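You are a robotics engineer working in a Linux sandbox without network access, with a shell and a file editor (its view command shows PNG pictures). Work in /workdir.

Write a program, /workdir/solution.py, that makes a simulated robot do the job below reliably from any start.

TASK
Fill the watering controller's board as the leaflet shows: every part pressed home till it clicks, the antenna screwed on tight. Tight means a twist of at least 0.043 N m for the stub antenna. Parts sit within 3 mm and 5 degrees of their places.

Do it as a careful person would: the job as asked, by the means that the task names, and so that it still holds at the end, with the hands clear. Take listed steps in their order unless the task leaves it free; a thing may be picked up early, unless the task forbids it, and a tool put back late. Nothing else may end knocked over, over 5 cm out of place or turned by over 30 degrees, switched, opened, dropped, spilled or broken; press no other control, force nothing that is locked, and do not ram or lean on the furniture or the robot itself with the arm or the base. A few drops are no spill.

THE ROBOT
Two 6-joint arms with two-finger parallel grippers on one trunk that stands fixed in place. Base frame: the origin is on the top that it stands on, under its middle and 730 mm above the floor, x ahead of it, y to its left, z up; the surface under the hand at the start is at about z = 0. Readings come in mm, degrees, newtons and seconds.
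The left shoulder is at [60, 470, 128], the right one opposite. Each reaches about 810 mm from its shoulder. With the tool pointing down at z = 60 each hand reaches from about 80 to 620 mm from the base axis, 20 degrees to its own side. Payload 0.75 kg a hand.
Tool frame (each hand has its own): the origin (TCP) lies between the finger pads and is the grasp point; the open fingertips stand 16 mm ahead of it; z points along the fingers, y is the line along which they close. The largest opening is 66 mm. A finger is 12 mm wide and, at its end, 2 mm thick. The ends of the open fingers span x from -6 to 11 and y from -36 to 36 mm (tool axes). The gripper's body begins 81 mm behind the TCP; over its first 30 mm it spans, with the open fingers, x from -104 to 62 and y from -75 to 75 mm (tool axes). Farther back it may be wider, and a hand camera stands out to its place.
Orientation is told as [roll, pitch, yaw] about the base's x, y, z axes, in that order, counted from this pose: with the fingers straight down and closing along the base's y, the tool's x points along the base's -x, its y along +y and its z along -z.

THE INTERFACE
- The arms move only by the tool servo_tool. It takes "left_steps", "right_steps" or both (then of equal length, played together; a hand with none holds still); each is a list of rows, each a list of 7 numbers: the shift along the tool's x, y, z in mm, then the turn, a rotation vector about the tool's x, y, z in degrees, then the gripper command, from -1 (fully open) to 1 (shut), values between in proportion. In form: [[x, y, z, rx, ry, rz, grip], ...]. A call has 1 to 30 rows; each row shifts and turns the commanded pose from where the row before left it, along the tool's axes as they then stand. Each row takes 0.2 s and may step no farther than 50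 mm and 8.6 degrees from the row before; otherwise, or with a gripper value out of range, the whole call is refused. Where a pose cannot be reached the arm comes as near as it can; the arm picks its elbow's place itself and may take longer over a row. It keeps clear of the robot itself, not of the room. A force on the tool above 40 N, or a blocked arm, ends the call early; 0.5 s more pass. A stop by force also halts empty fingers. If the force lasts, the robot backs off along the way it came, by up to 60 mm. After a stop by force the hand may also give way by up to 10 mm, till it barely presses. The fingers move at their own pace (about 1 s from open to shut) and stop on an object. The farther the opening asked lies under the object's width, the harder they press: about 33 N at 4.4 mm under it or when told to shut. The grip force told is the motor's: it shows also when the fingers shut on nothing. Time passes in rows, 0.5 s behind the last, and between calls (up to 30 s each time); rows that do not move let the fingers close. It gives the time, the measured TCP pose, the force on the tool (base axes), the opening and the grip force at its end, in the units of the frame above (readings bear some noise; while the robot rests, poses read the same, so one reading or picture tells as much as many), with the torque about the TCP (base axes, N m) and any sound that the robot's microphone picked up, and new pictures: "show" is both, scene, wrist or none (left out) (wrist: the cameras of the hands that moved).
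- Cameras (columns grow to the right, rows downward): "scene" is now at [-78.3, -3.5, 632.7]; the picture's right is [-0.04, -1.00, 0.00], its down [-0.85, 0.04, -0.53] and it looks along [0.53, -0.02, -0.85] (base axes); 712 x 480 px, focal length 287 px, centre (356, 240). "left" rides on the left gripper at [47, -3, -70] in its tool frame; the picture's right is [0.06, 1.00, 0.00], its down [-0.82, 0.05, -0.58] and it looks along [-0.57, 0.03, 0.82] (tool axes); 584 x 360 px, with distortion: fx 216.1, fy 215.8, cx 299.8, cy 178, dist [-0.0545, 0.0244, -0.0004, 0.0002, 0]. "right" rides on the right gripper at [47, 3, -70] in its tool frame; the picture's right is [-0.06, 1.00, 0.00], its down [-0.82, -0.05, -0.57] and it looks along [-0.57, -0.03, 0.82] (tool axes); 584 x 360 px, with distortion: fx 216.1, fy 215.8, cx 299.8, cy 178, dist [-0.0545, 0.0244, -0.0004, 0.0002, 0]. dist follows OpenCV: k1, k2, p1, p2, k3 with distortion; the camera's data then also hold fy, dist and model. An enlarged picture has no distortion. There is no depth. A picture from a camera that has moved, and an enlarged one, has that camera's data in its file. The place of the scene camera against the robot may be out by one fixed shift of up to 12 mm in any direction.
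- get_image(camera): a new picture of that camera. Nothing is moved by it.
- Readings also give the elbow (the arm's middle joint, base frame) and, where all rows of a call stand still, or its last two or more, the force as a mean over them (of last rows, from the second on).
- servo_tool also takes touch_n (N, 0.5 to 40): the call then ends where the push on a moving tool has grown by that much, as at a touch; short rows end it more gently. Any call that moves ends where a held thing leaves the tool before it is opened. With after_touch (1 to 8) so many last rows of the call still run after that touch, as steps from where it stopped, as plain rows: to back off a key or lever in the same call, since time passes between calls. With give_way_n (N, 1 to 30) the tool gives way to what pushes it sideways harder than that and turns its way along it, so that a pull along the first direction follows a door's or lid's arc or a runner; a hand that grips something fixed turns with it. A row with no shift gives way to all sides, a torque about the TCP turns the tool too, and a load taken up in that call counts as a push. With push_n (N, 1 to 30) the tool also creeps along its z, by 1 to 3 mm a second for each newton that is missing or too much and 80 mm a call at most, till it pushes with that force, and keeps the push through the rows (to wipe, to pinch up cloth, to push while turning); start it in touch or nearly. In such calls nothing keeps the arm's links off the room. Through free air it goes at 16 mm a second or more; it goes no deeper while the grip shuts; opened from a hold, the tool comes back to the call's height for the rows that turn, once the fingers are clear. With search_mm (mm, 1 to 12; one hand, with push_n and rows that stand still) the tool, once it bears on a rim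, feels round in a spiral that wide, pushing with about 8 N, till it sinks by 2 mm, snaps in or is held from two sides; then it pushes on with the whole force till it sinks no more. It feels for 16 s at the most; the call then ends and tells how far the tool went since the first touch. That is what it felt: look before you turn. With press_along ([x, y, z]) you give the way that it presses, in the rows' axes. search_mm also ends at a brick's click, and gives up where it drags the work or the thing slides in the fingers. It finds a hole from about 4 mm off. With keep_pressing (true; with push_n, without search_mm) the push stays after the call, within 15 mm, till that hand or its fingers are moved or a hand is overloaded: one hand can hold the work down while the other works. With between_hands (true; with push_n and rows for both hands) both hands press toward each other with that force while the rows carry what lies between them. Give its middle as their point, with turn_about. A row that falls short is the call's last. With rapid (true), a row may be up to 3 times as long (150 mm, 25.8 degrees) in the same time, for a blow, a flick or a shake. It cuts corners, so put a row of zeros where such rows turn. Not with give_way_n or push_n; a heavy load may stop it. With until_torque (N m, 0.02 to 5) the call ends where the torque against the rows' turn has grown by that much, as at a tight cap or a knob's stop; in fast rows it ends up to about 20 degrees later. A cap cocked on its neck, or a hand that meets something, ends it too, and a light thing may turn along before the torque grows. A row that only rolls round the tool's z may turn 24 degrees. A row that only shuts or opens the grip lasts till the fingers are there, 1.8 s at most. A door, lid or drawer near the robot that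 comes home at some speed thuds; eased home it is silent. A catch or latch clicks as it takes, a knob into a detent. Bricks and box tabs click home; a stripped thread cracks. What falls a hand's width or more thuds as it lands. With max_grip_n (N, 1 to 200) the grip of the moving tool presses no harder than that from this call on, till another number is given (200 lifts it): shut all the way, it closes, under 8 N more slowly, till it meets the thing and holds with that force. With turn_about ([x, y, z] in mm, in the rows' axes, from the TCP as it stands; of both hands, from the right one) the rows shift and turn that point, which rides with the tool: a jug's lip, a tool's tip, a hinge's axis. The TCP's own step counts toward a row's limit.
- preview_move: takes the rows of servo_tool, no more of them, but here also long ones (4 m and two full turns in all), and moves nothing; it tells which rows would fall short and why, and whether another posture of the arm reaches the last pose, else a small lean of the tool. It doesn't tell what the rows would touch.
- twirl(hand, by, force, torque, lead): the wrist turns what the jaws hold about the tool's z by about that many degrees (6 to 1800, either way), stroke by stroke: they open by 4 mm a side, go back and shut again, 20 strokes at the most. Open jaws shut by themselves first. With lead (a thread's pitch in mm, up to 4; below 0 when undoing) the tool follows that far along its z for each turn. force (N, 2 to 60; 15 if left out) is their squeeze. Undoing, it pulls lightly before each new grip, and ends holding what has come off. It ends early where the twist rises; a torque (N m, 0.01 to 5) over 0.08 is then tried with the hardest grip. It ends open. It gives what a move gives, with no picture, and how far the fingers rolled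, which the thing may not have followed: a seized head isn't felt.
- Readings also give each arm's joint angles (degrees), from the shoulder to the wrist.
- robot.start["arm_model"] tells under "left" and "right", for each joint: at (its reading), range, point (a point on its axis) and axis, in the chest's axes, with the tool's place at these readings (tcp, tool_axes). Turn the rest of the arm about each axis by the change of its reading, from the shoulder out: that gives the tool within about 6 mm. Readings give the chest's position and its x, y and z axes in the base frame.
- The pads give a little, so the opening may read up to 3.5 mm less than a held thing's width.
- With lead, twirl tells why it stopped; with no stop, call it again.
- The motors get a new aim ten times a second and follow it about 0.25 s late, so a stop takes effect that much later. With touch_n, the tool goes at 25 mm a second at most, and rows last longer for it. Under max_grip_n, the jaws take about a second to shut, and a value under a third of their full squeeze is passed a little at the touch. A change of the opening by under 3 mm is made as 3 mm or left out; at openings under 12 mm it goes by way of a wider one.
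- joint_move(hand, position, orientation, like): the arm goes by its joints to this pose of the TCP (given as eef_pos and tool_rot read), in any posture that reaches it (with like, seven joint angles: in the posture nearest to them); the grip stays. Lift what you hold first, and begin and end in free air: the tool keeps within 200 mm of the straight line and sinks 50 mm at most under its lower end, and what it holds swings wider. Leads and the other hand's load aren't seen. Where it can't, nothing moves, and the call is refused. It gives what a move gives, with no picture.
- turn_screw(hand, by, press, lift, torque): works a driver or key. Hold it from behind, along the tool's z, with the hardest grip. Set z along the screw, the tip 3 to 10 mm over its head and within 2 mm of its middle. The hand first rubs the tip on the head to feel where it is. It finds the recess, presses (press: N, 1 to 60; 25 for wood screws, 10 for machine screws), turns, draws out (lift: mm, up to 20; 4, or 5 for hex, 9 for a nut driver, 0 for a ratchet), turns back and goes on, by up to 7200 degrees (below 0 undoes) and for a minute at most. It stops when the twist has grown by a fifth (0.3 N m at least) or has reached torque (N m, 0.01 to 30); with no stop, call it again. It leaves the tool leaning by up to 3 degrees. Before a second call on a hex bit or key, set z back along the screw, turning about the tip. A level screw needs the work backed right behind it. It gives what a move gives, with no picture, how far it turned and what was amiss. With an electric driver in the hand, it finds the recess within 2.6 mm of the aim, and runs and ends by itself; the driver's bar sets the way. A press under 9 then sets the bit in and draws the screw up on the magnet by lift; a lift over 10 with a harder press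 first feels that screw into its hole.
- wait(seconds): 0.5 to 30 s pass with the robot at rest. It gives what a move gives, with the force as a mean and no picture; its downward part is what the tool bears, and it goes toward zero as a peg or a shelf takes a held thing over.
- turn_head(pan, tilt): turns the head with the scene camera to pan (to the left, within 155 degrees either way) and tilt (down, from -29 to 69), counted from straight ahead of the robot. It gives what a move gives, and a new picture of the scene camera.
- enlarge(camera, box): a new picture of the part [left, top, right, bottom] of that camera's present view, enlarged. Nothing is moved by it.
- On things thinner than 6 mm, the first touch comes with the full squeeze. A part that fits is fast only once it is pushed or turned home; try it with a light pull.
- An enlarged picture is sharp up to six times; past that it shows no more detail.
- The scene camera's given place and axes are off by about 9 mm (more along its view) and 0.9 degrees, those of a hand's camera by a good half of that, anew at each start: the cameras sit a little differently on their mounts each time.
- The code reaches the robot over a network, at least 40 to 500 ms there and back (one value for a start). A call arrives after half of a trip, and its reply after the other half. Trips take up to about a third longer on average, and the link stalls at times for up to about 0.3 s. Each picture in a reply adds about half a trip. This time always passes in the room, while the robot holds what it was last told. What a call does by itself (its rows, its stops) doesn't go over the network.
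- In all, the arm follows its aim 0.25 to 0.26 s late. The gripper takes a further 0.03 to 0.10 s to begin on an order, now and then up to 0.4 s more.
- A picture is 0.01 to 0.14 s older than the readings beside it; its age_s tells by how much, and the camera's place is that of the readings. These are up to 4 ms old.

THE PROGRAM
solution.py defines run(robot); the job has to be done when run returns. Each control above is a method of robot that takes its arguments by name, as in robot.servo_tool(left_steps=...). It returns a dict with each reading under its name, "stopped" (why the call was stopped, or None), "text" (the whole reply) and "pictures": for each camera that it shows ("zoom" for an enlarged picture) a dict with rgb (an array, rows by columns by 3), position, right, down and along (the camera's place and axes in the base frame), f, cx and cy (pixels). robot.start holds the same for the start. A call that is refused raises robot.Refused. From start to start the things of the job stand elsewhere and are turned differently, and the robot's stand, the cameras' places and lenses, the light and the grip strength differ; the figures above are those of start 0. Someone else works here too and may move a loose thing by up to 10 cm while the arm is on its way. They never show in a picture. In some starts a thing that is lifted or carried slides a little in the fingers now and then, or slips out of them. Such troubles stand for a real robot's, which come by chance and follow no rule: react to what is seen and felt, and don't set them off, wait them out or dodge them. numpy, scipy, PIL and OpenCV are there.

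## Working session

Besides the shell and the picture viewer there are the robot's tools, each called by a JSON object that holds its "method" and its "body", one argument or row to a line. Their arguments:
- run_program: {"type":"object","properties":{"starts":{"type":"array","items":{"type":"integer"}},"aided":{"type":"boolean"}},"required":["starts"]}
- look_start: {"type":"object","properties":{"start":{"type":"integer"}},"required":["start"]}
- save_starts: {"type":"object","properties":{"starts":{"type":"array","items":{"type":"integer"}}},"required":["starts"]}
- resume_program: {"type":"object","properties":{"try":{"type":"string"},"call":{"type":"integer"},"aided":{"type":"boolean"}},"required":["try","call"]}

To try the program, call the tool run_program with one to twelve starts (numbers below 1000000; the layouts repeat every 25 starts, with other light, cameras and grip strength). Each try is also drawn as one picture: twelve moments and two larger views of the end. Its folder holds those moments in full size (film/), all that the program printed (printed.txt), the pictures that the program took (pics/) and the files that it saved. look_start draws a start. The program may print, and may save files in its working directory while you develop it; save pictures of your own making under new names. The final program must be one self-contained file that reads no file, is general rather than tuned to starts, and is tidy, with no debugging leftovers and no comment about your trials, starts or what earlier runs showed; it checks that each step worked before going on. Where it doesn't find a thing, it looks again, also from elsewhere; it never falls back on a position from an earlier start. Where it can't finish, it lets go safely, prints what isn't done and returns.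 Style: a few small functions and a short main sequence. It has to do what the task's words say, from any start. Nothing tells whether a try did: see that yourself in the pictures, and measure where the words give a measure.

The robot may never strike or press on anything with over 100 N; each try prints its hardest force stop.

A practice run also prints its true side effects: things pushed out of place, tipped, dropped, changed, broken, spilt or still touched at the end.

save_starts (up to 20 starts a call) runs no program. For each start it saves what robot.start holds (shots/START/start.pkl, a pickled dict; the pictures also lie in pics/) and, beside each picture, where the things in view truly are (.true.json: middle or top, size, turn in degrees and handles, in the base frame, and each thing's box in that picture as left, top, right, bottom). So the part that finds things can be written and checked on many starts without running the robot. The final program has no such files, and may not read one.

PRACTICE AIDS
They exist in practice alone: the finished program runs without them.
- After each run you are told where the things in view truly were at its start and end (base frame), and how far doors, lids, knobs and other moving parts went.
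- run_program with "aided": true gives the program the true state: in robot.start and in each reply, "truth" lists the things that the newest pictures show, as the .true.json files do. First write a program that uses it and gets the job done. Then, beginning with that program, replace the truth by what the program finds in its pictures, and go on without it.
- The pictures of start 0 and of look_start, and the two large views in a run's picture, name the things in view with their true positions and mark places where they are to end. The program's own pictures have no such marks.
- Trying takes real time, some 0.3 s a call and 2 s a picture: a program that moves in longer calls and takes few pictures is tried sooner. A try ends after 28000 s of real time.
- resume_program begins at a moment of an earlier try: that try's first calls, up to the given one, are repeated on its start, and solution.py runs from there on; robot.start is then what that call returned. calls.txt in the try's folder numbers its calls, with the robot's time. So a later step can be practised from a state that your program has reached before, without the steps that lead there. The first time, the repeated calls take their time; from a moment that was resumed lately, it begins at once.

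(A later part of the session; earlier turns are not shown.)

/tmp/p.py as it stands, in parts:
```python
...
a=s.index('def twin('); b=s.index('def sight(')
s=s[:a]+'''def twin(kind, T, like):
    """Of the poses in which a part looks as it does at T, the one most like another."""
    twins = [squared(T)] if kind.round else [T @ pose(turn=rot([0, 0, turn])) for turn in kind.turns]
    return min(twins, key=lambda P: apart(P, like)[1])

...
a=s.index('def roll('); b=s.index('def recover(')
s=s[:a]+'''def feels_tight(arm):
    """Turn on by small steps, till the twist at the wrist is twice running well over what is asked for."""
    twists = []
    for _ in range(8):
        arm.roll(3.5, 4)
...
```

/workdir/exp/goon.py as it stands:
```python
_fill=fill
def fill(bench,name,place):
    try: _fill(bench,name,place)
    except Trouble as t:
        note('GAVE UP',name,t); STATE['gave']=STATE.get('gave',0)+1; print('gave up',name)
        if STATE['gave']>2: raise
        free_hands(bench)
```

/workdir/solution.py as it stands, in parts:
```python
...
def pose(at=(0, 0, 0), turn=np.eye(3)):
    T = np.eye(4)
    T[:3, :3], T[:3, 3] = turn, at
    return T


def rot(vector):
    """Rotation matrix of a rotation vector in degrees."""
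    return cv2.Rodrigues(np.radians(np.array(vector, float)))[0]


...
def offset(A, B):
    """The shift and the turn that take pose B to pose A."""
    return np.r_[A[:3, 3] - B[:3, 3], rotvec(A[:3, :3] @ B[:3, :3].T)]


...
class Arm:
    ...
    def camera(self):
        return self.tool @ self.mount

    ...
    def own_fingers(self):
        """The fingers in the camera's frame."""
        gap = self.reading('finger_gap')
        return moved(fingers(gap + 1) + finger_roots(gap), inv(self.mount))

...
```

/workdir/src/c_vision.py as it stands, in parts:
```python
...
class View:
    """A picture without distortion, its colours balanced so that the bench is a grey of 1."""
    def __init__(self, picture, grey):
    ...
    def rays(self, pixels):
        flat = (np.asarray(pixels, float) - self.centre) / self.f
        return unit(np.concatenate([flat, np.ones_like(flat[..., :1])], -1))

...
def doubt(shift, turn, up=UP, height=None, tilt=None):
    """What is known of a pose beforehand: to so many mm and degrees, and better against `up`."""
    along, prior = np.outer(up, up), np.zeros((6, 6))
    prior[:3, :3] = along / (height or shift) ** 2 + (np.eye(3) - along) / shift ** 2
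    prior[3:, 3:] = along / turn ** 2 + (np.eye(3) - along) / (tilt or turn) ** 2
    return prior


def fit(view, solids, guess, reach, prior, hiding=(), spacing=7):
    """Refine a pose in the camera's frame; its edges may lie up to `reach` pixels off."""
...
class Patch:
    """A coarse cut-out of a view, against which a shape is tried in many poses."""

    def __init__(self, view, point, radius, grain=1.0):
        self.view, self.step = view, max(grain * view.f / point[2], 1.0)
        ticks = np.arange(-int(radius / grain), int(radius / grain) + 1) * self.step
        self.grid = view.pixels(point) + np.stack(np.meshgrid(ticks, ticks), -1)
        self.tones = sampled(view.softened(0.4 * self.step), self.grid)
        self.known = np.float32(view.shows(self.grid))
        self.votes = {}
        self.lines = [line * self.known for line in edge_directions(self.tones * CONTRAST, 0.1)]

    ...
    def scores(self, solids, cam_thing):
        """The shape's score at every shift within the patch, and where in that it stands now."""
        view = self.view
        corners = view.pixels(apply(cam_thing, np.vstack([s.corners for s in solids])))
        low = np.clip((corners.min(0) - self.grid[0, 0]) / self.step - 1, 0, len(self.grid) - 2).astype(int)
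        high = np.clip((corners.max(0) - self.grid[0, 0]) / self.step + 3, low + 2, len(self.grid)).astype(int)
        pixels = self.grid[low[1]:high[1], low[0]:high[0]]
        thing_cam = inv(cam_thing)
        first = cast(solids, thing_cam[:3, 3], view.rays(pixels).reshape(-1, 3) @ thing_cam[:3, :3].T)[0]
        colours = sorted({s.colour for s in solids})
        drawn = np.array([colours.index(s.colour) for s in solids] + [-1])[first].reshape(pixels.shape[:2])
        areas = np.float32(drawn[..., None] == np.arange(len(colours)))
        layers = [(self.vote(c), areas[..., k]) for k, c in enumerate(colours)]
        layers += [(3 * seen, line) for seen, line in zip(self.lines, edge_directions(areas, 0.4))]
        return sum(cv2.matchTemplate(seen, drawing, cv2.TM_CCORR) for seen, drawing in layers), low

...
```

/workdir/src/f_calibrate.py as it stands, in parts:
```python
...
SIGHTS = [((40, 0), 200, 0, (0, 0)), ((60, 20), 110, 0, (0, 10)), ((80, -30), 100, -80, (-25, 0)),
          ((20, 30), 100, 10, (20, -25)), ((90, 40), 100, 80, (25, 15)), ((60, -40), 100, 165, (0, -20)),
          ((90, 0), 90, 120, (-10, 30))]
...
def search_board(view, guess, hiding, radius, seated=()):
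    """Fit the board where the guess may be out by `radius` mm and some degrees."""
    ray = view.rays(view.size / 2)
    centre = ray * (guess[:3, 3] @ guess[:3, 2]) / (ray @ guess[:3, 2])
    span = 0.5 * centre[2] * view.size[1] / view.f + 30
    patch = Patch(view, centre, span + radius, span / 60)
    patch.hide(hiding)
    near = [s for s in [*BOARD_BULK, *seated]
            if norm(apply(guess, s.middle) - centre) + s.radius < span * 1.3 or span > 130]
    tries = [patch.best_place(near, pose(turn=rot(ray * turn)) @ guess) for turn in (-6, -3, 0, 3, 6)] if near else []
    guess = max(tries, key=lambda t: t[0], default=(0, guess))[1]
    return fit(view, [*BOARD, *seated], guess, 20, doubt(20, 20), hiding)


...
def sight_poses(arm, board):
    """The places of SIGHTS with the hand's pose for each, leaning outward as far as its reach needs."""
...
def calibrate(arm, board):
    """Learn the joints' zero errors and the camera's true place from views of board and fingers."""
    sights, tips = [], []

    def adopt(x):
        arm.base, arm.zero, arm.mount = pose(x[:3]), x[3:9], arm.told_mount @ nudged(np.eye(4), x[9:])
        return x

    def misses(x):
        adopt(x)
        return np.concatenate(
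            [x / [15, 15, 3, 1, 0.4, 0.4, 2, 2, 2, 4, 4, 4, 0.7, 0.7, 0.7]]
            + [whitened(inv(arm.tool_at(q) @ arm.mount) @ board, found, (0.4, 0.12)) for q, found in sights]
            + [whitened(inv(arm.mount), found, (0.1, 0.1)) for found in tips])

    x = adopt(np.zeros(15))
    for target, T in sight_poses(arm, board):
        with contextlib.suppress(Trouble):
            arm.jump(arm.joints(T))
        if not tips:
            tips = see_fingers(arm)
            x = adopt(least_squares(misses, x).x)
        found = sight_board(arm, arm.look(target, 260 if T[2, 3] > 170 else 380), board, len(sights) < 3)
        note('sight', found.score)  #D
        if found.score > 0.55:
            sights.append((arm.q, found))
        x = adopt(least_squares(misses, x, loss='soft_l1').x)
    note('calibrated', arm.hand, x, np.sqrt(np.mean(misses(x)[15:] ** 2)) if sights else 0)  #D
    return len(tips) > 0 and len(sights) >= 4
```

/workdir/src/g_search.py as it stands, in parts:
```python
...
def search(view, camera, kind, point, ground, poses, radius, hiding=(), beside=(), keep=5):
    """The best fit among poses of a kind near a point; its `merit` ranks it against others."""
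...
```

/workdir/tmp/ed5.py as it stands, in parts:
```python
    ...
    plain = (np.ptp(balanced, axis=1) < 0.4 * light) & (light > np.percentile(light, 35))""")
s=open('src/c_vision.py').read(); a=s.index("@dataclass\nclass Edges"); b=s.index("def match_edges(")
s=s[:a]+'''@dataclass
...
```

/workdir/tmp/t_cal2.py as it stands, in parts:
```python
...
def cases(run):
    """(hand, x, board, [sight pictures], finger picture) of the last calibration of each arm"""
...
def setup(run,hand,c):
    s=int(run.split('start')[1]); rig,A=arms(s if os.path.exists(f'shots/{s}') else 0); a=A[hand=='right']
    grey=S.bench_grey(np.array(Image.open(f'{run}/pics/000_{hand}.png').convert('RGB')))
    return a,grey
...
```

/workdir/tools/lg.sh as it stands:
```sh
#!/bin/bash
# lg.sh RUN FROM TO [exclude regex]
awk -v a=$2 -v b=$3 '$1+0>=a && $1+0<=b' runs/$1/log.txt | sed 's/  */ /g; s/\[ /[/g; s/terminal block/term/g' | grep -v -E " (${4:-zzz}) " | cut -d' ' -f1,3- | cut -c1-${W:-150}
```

```bash
cd /workdir; for r in runs/031_*; do echo -n "${r#runs/031_start}: "; grep -E " (fingers|sight) 0|calibrated" $r/log.txt | awk '{ if ($3=="sight") printf "%s ", substr($4,2); else if ($3=="fingers") printf "F%s ", substr($4,2); else printf "[%s] ", $NF }'; echo; done; W=150 tools/lg.sh 031_start156 218 262 "zzzz" | head -60
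```

```text
148: F.90 .71 .84 .80 .85 .78 .85 .84 [1.05] F.92 .32 .18 .79 .86 .83 .84 .79 [0.63] 
153: F.88 .71 .84 .81 .85 .83 .87 .84 [0.79] F.86 .66 .83 .76 .85 .83 .83 .80 [0.48] 
154: F.87 .69 .80 .79 .83 .80 .83 .78 [0.70] F.87 .64 .76 .71 .80 .80 .75 .74 [0.85] 
155: F.87 .69 .82 .78 .83 .73 .83 .76 [0.99] F.90 .70 .84 .79 .87 .85 .84 .83 [0.53] 
156: F.88 .71 .84 .83 .18 .09 .26 .22 [1.55] F.90 .73 .84 .82 .88 .83 .87 .82 [1.14] F.91 .67 .86 .77 .86 .84 .84 .82 [1.52] 
157: F.86 .69 .81 .81 .86 .78 .82 .80 [1.08] F.89 .66 .79 .74 .83 .83 .77 .77 [0.90] 
158: F.84 .65 .76 .76 .79 .72 .80 .72 [0.86] F.91 .70 .82 .76 .85 .84 .82 .79 [0.94] 
159: F.84 .68 .80 .77 .82 .69 .83 .77 [0.67] F.89 .68 .84 .80 .87 .84 .84 .79 [0.57] 
160: F.90 .69 .82 .79 .84 .82 .84 .81 [0.71] F.85 .66 .82 .75 .84 .82 .81 .79 [1.29] 
161: F.87 .66 .79 .78 .82 .73 .82 .75 [1.02] F.91 .69 .84 .77 .86 .85 .83 .80 [0.79] 
162: F.89 .73 .85 .82 .88 .81 .87 .82 [0.82] F.86 .71 .81 .75 .84 .84 .82 .77 [1.16] 
64: F.87 .71 .83 .81 .86 .16 .84 .27 [11.86] F.88 .72 .83 .80 .87 .79 .85 .82 [0.83] F.91 .68 .82 .76 .85 .84 .82 .80 [1.10] 
219 held 0.89 [-0.6 -0. -0.7 -0. -0.1 0.1] gap 24.80 #35
221 held 0.78 [1.2 0. 1.8 -0. 0. 0. ] gap 24.80 #36
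221 seat 0.85 156.34 [-1.1 0. 0.3 0.1 0.6 0.2] #37
223 held 0.81 [-0.1 0. 0.5 -0.1 0.1 -0. ] gap 24.80 #38
223 seat 0.86 213.04 [-0. 0.5 0.7 0. 0.4 -0.1] #39
224 step [0.3 0.9 14.6]
225 step [0.6 0.3 12. ]
226 step [0.9 0.1 9.9]
227 wiggled [0. 0.6 7.1] [0.4 -0.4 9.9]
228 wiggled [0.2 1.8 4.6] [-0.7 0.2 13.1]
228 peck [0. 0.] [0.2 1.8 4.6 0.7 -0.6 -0.4] [-0.7 0.2 13.1]
229 push 10 [0.2 2.1 4.3] [-1.8 -3. 16.6]
230 push 14 [0.2 2.8 3.5] [-0.2 1.1 20.7]
231 push 18 [0.2 3.6 1.4] [2.4 2.4 23.1]
231 TROUBLE the fuse did not click
236 board 0.81 [291.3 -27.8 24.3]
245 gone relay [188.4 360.2 18.8]
245 gone knob [454.7 90.8 19.4]
245 gone knob [476. -279. 19.3]
245 found relay [184.1 356.5 23.2] 0.47 0.67 792.96
245 found knob [454.7 90.7 19.4] 0.58 0.72 258.89
245 found knob [476. -279. 19.3] 0.52 0.62 224.31
247 held 0.67 [1.7 -0. -1. 0.2 0. -0.5] gap 24.80 #40
250 put [1. 1.8 3.8 0.5 0.2 -0.4] [0. -3.9 9.3]
253 ===== fuse [64. 72.] [120. 0. 6.]
253 plan right 175 26.00 lean 40.00 50.00 to [362.4 -92.8 24. ] 0.00 cost 12.65
255 sight fuse 0.79 371.22 moved [1.6 1.6 1. ] 0.88 tilt 90.62 drop 0.75 #41
255 plan right 175 26.00 lean 40.62 50.00 to [362.4 -92.8 24. ] 0.00 cost 11.14
259 at part [0.8 0.5 -0.5]
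260 gripped 24.80 26.00 [0.7 2.1 1.1]
262 held 0.85 [0.8 -0.1 -0.2 -0.2 0. 0.1] gap 24.80 #42
```

```bash
cd /workdir; W=150 tools/lg.sh 031_start158 432 470 "step|seat" | head -30; echo ...; W=150 tools/lg.sh 031_start158 515 570 "step|seat" | head -40
```

```text
433 ===== display [36. -50.] [133.8 38.1 10.6]
433 plan right 76 40.00 lean 1.90 0.00 to [229. -49.3 24. ] 0.00 cost 1.66
435 sight display 0.86 1545.62 moved [0.7 -0. -1. ] 2.89 tilt 4.73 drop 0.00 #100
435 plan right 76 40.00 lean 4.73 0.00 to [229. -49.3 24. ] 0.00 cost -0.26
438 at part [-0.2 0.4 -0.2]
439 gripped 38.90 40.00 [-0.2 0.2 -0.4]
441 held 0.79 [-0. -0.1 -0.1 0. -0.4 -0.1] gap 38.90 #101
443 reply servo_tool stopped in row 10 (right hand): the held thing left the tool; the commanded pose is now the measured one
443 TROUBLE stopped in row 10 (right hand): the held thing left the tool; the commanded pose is now the measured one
452 board 0.75 [278.1 -12.6 24.5]
461 gone knob [356.6 -400.3 19.2]
461 gone knob [408.5 -213.9 19.2]
461 found display [176. -14.1 30.6] 169.31 0.84 1587.20
461 found knob [203.5 -93.2 39.6] 91.05 0.79 299.12
461 found knob [203.8 -127.9 39.6] 90.28 0.78 282.56
461 ===== display [36. -50.] [176. -14.1 30.6]
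461 plan left 269 46.00 lean 10.69 0.00 to [300. 260. 27.3] 180.00 cost 29.37
463 sight display 0.71 1214.31 moved [1.6 -0.3 -2.1] 18.57 tilt 150.87 drop 1.75 #102
463 plan left 275 46.00 lean 19.13 10.00 to [300. 260. 27.3] 180.00 cost 30.31
467 at part [0.4 -0.7 -0.4]
468 gripped 44.80 46.00 [-0.6 -0.6 0.1]
470 held 0.65 [1. 0.5 -1.1 0.5 -0.2 0.1] gap 44.80 #103
...
517 ===== knob [82. -68.] [203.5 -93.2 39.6]
517 plan right 859 18.29 lean 29.20 30.00 to [280.3 -252.9 20.1] 90.00 cost 21.77
520 sight knob 0.43 131.50 moved [-3. -7.2 -0.4] 91.01 tilt 91.92 drop -0.75 #114
523 sight knob 0.37 91.25 moved [18.3 7.3 2.8] 61.17 tilt 135.33 drop 6.25 #115
525 sight knob 0.56 85.66 moved [-6.2 12. 1.5] 91.49 tilt 79.39 drop 6.50 #116
525 TROUBLE the knob is not where it was seen
529 ===== knob [82. -68.] [203.8 -127.9 39.6]
529 plan right 859 18.29 lean 29.13 30.00 to [258.3 -252.9 20.1] 90.00 cost 21.94
532 sight knob 0.48 121.37 moved [-2.8 -8.7 -0.1] 74.22 tilt 88.87 drop 0.00 #117
534 sight knob 0.45 101.85 moved [20.3 5.3 3.2] 42.38 tilt 47.91 drop 6.50 #118
537 sight knob 0.36 81.57 moved [-6.6 11.7 2.8] 72.67 tilt 33.28 drop 6.50 #119
537 TROUBLE the knob is not where it was seen
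544 board 0.76 [278. -12.6 24.5]
553 found knob [356.6 -400.3 19.2] 0.44 0.70 260.44
553 found knob [408.5 -213.9 19.2] 0.70 0.58 186.80
553 ===== knob [82. -68.] [408.5 -213.9 19.2]
553 plan right 991 18.29 lean 0.70 0.00 to [210.9 -95.3 31.5] 0.00 cost 0.30
555 sight knob 0.71 244.89 moved [-0.3 0.5 -0. ] 1.99 tilt 0.43 drop 0.00 #120
555 plan right 991 18.29 lean 0.43 0.00 to [210.9 -95.3 31.5] 0.00 cost -1.70
558 at part [0.5 0.8 0.5]
559 gripped 16.80 18.29 [-0.3 0.2 -1.3]
561 held 0.73 [-0. -0.2 -1.6 0.1 0. 0. ] gap 16.80 #121
563 held 0.75 [-0. -0.1 0. 0.2 -0. 0. ] gap 16.80 #122
565 held 0.79 [0.1 -0. -0.1 0. 0. 0. ] gap 16.80 #124
568 peck [0. 0.] [-0.4 0.4 4.7 -0. -0.1 -0.1] [1.1 3. 4.3]
569 push 10 [-0.5 -0. -0.5] [2.9 6.4 5.4]
570 reply servo_tool heard: snap
570 push 14 [-0.3 0.3 -2.2] [2.1 2.6 14.3]
570 home [-0.3 0.3 -2.2 0.1 0.1 0. ]
```

```bash
cd /workdir; sed -n '/^def usual_poses/,$p' src/g_search.py | head -190; grep -n "fell_at" src/*.py; python - <<'E'
import glob,re,numpy as np
v=[]
for f in glob.glob('runs/02[568]_*/log.txt')+glob.glob('runs/031_*/log.txt'):
    for l in open(f):
        m=re.search(r' home \[(.*)\]',l)
        if m: a=[float(x) for x in m[1].split()]; v.append(np.hypot(a[0],a[1]))
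v=np.array(v); print(len(v),np.histogram(v,np.arange(0,6.1,.5))[0])
E
grep -h TROUBLE runs/02[568]_*/log.txt runs/031_*/log.txt | cut -d' ' -f4- | sed -E 's/the [a-z ]+ (is not|did not|has|does)/X \1/' | cut -c1-70 | sort | uniq -c
```

```text
def usual_poses(kind):
    """Upright, but for the plain blocks, which lie on any side."""
    return lying_poses(kind, 90 * (len(kind.sockets) > 1))


def any_poses(kind, step=20):
    """A kind's poses under every turn, each just touching the ground."""
    count = np.arange(int(41000 / step ** 2)) + 0.5
    z, around = 1 - 2 * count / len(count), 2.39996 * count * (not kind.round)
    ups = np.c_[np.sqrt(1 - z * z) * np.cos(around), np.sqrt(1 - z * z) * np.sin(around), z][::1 + 7 * kind.round]
    turns = [rot([0, 0, turn]) @ turn_onto(up, UP) for up in ups for turn in range(0, 360, step)]
    return [pose(-(kind.corners @ R[2]).min() * UP, R) for R in turns]


def search(view, camera, kind, point, ground, poses, radius, hiding=(), beside=(), keep=5):
    """The best fit among poses of a kind near a point; its `merit` ranks it against others."""
    ray = unit(apply(inv(camera), point))
    patch = Patch(view, apply(inv(camera), point), kind.radius + radius, 1.2)
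    patch.hide(hiding)
    tries = []
    for T in poses:
        middle = apply(T, kind.middle)
        T = inv(camera) @ shifted(T, on_level(camera, ray, ground + middle[2]) - middle)
        score, T = patch.best_place(kind.solids, T)
        place = apply(T, kind.middle)
        tries.append((score, shifted(T, place * (ground + middle[2] - camera[2, 3]) / (camera[2, :3] @ place) - place)))
    chosen, fits = [], []
    for score, T in sorted(tries, key=lambda t: -t[0]):
        if score > 110 and len(chosen) < keep and all(apart(T, other)[1] > 25 for other in chosen):
            chosen.append(T)
    reach = int(4 * view.f / apply(inv(camera), point)[2]) + 2
    for T in chosen:
        for height, tilt in ((1, 1.5), (3, 15)):
            prior = doubt(10, 15, camera[2, :3], height, tilt)
            found = fit(view, kind.solids, T, reach, prior, [*hiding, *beside], 0.3 * reach + 1)
            found.merit = found.score * patch.score(kind.solids, found.pose) * (1 if tilt < 5 else 0.88)
            fits.append(found)
    return max(fits, key=lambda f: f.merit, default=Fit(tries[0][1]))


def spots(view, camera, mat, board, feet):
    """Places on the work area where something stands out from the bench, each with how much."""
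    small = cv2.resize(view.rgb, None, fx=1 / 8, fy=1 / 8, interpolation=cv2.INTER_AREA)
    plain = cv2.medianBlur(np.uint8(np.clip(small * 120, 0, 255)), 19) / 120
    contrast = norm((view.tones[..., :3] - tones(cv2.resize(plain, tuple(view.size)))) * [1, 1, 0.6], axis=2)
    contrast += np.hypot(*edge_directions(view.tones[..., :3], 0.15)) * 0.5 + np.clip(0.15 * (view.rough - 2), 0, 0.3)
    pixels = np.dstack(np.meshgrid(*map(np.arange, view.size)))
    points = on_level(camera, view.rays(pixels), MAT_TOP + 5)
    on_mat, on_board = apply(inv(mat), points), apply(inv(board), points)
    free = (on_mat[..., 1] < 270) & (abs(on_mat[..., 0]) < 520) & (points[..., 0] > -20)
    free &= (points[..., 0] > 65) | (abs(points[..., 1]) > 80)
    free &= (abs(on_board[..., 0]) > 146) | (abs(on_board[..., 1] - 3) > 108)
    free = np.uint8(free & np.all([norm((points - foot)[..., :2], axis=2) > 120 for foot in feet], axis=0))
    front = apply(inv(camera) @ mat, [(u, -160, -MAT_TOP / 2) for u in (-400, 400)])
    cv2.line(free, *view.pixels(front).astype(int), 0, 11)
    mass = cv2.GaussianBlur(np.minimum(contrast, 0.6) * np.float32(free), (0, 0), 9)
    while True:
        _, most, _, (column, row) = cv2.minMaxLoc(mass)
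        if most < 0.16:
            return
        yield most, points[row, column]
        cv2.circle(mass, (column, row), 27, 0, -1)


def without_clutter(places, mat):
    """Of the places behind the mat only the lone ones are kept, as the leaflet and more stand there."""
    on_mat = apply(inv(mat), np.reshape(places, (-1, 3)))[:, :2]
    return [point for point, (u, v) in zip(places, on_mat)
            if v < 170 or v < 215 and not ((norm(on_mat - (u, v), axis=1) < 60) & (on_mat[:, 1] > v + 22)).any()]


def best_view(views, camera, point):
    return min(views, key=lambda v: (abs(v.pixels(apply(inv(camera), point)) / v.size - 0.5)).max())


def drop_to_rest(part, way, terrain):
    """How far a part must slide along a way to just touch the ground."""
    skin = apply(part.pose, part.kind.skin)
    return next((by for by in np.arange(40, -40, -0.25) if terrain.clearance(skin + by * way, 0) >= 0), 0)


def identify(views, camera, terrain, places, wanted, known, seated, poses_of, least):
    """Parts of the wanted kinds at these places, the most telling fits first."""
    found, wanted, known = [], list(wanted), known + seated
    hiding = moved([s for part in seated for s in part.solids], inv(camera))
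    for names in ({n for n in wanted if KINDS[n].colour in HUES}, {n for n in wanted if KINDS[n].colour not in HUES}):
        candidates, poses = [], {name: poses_of(KINDS[name]) for name in names}
        for point in places:
            sure = [part for _, part in candidates if part.trust > SURE]
            if any(part.covers(point, 6) for part in known + found + sure):
                continue
            view = best_view(views, camera, point).around(apply(inv(camera), point), 75)
            near = Patch(view, apply(inv(camera), point), 22).tones
            for name in sorted(names - {part.name for part in sure if wanted.count(part.name) == 1}):
                if likeness(near, KINDS[name].colour).sum() < 60:
                    continue
                seen = search(view, camera, KINDS[name], point, terrain.ground(point), poses[name], 20, hiding, keep=3)
                part = Part(name, camera @ seen.pose, min(seen.score, seen.merit / max(KINDS[name].radius ** 2, 300)))
                ray = unit(part.middle - camera[:3, 3])
                part.pose = shifted(part.pose, ray * drop_to_rest(part, ray, terrain))
                if terrain.behind(part.middle) < 15 or norm((part.middle - point)[:2]) < 15:
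                    candidates.append((seen.merit, part))
        for _, part in sorted(candidates, key=lambda c: -c[0]):
            clash = any(other.covers(part.middle, 12 if other.name == 'holder' else 4) or part.covers(other.middle, 4)
                        for other in known + found)
            if part.name in wanted and part.trust > least and not clash:
                wanted.remove(part.name)
                found.append(part)
                note('found', part.name, part.middle, tilt_of(part.pose), part.trust, _)  #D
    return found
src/i_bench.py:10:        self.camera = self.board = self.mat = self.holder = self.fell_at = None
src/i_bench.py:115:        self.fell_at = arm.tool[:3, 3]
src/i_bench.py:140:        if self.fell_at is not None:
src/i_bench.py:142:            places += [point for point in on_board if norm((point - self.fell_at)[:2]) < 110]
src/i_bench.py:143:            places.sort(key=lambda point: norm(point - self.fell_at))
846 [541 279  24   0   1   0   1   0   0   0   0   0]
      4 X did not click
      1 X has turned in the fingers
     18 X is not where it was seen
      1 something is in the way to the relay
      1 stopped in row 10 (right hand): the held thing left the tool; the comm
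      1 stopped in row 13 (left hand): the held thing left the tool; the comma
```

```bash
cd /workdir; export OMP_NUM_THREADS=1; python tools/build.py final >/dev/null; cp solution.py tmp/final_031.py; python - <<'E'
def sub(p,old,new):
    s=open(p).read(); assert s.count(old)==1,(p,old); open(p,'w').write(s.replace(old,new))
sub('src/c_vision.py','''    def __init__(self, view, point, radius, grain=1.0):
        self.view, self.step = view, max(grain * view.f / point[2], 1.0)
''','''    def __init__(self, view, point, radius, grain=1.0, rim=0):
        self.view, self.step = view, max(grain * view.f / point[2], 1.0)
        self.rim = int(rim / grain)  # a large shape is cut off so far from the border, to leave it room to slide
''')
sub('src/c_vision.py','''        view = self.view
        corners =''','''        view, end = self.view, len(self.grid) - self.rim
        corners =''')
sub('src/c_vision.py',"- 1, 0, len(self.grid) - 2).astype(int)","- 1, self.rim, end - 2).astype(int)")
sub('src/c_vision.py',"+ 3, low + 2, len(self.grid)).astype(int)","+ 3, low + 2, end).astype(int)")
sub('src/f_calibrate.py',"Patch(view, centre, span + radius, span / 60)","Patch(view, centre, span + radius, span / 60, radius)")
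E
python tools/build.py final; cp solution.py tmp/new.py; cat > tmp/t_cal4.py <<'E'
import sys,os
code,part=sys.argv[1],sys.argv[2]; sys.argv=sys.argv[:2]
sys.path.insert(0,'tmp'); from t_cal2 import *
rng=np.random.default_rng(1)
def wide(v,G,hid,fars):
    ray=v.rays(v.size/2)
    return max((S.search_board(v,S.pose(ray*d)@G,hid,50) for d in fars),key=lambda f:f.score)
if part=='real':
  for run,hand in (('runs/031_start148','right'),('runs/026_start64','right'),('runs/024_start67','right'),('runs/023_start83','left')):
    s,out=cases(run); c=out[hand]; a,grey=setup(run,hand,c); x=c['x'].copy(); B=S.pose((*c['board'][:2],24),S.rot([0,0,-90])); r=[]
    for f in c['sights'][:2]:
        p=pic(f); v=S.View(p,grey); G=inv(camera(a,p,np.r_[np.zeros(9),x[9:]]))@B; hid=a.own_fingers()
        r.append('%.2f/%.2f'%(wide(v,G,hid,(0,)).score,wide(v,G,hid,range(-30,31,15)).score))
    print(code,run,r)
else:
  res=[]
  for run in sorted(glob.glob('runs/02[68]_start*'))[:20]:
    s,out=cases(run)
    for hand,c in out.items():
        if len(c['x'])!=15 or s==148: continue
        a,grey=setup(run,hand,c); x=c['x']; B=S.pose((*c['board'][:2],24),S.rot([0,0,-90]))
        for i,f in enumerate(c['sights'][:3]):
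            p=pic(f); v=S.View(p,grey); T=inv(camera(a,p,x))@B; hid=a.own_fingers()
            xe=x+np.r_[rng.normal(size=9)*1.5*np.array([11.4,9.4,.8,.9,.2,.3,2.5,1.4,2.1]),np.zeros(6)]
            true=S.fit(v,S.BOARD,T,20,S.doubt(20,20),hid)
            if true.score<0.58: continue
            G=inv(camera(a,p,xe))@camera(a,p,x)@true.pose
            g0,g=wide(v,G,hid,(0,)),wide(v,G,hid,range(-30,31,15))
            res.append((i,*[norm(S.offset(k.pose,true.pose)[:3])<5 for k in (g0,g)],g.score,g0.score))
  r=np.array(res,float); print(code,len(r),'single',[round(100*r[r[:,0]==i,1].mean()) for i in range(3)],'wide',[round(100*r[r[:,0]==i,2].mean()) for i in range(3)],'worst false',r[r[:,2]==0,3].max(initial=0).round(2),r[r[:,1]==0,4].max(initial=0).round(2))
E
for c in tmp/final_031.py tmp/new.py; do python tmp/t_cal4.py $c real; done; (timeout 480 python tmp/t_cal4.py tmp/final_031.py rand > tmp/o0.txt 2>&1 &  timeout 480 python tmp/t_cal4.py tmp/new.py rand > tmp/o1.txt 2>&1; wait); cat tmp/o0.txt tmp/o1.txt
```

```text
1958 lines
tmp/final_031.py runs/031_start148 ['0.28/0.30', '0.14/0.19']
tmp/final_031.py runs/026_start64 ['0.29/0.69', '0.36/0.79']
tmp/final_031.py runs/024_start67 ['0.24/0.28', '0.13/0.17']
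tmp/final_031.py runs/023_start83 ['0.71/0.71', '0.53/0.53']
tmp/new.py runs/031_start148 ['0.72/0.72', '0.45/0.45']
tmp/new.py runs/026_start64 ['0.29/0.69', '0.34/0.79']
tmp/new.py runs/024_start67 ['0.69/0.69', '0.32/0.67']
tmp/new.py runs/023_start83 ['0.70/0.71', '0.85/0.85']
tmp/final_031.py 120 single [85, 68, 57] wide [100, 88, 72] worst false 0.51 0.48
tmp/new.py 120 single [88, 78, 57] wide [98, 92, 72] worst false 0.51 0.54
```

```bash
cd /workdir; export OMP_NUM_THREADS=1; python - <<'E'
def sub(p,old,new):
    s=open(p).read(); assert s.count(old)==1,(p,old); open(p,'w').write(s.replace(old,new))
sub('src/f_calibrate.py',"    for target, T in sight_poses(arm, board):\n","    for target, T in itertools.chain(sight_poses(arm, board), sight_poses(arm, board)):\n")
sub('src/f_calibrate.py',"""        x = adopt(least_squares(misses, x, loss='soft_l1').x)
""","""        x = adopt(least_squares(misses, x, loss='soft_l1').x)
        if len(sights) == len(SIGHTS):
            break
""")
E
sed -n '/^def calibrate/,$p' src/f_calibrate.py; python tools/build.py z exp/debug.py exp/goon.py; python -c "import solution"
```

```text
def calibrate(arm, board):
    """Learn the joints' zero errors and the camera's true place from views of board and fingers."""
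    sights, tips = [], []

    def adopt(x):
        arm.base, arm.zero, arm.mount = pose(x[:3]), x[3:9], arm.told_mount @ nudged(np.eye(4), x[9:])
        return x

    def misses(x):
        adopt(x)
        return np.concatenate(
            [x / [15, 15, 3, 1, 0.4, 0.4, 2, 2, 2, 4, 4, 4, 0.7, 0.7, 0.7]]
            + [whitened(inv(arm.tool_at(q) @ arm.mount) @ board, found, (0.4, 0.12)) for q, found in sights]
            + [whitened(inv(arm.mount), found, (0.1, 0.1)) for found in tips])

    x = adopt(np.zeros(15))
    for target, T in itertools.chain(sight_poses(arm, board), sight_poses(arm, board)):
        with contextlib.suppress(Trouble):
            arm.jump(arm.joints(T))
        if not tips:
            tips = see_fingers(arm)
            x = adopt(least_squares(misses, x).x)
        found = sight_board(arm, arm.look(target, 260 if T[2, 3] > 170 else 380), board, len(sights) < 3)
        note('sight', found.score)  #D
        if found.score > 0.55:
            sights.append((arm.q, found))
        x = adopt(least_squares(misses, x, loss='soft_l1').x)
        if len(sights) == len(SIGHTS):
            break
    note('calibrated', arm.hand, x, np.sqrt(np.mean(misses(x)[15:] ** 2)) if sights else 0)  #D
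    return len(tips) > 0 and len(sights) >= 4
2038 lines
```

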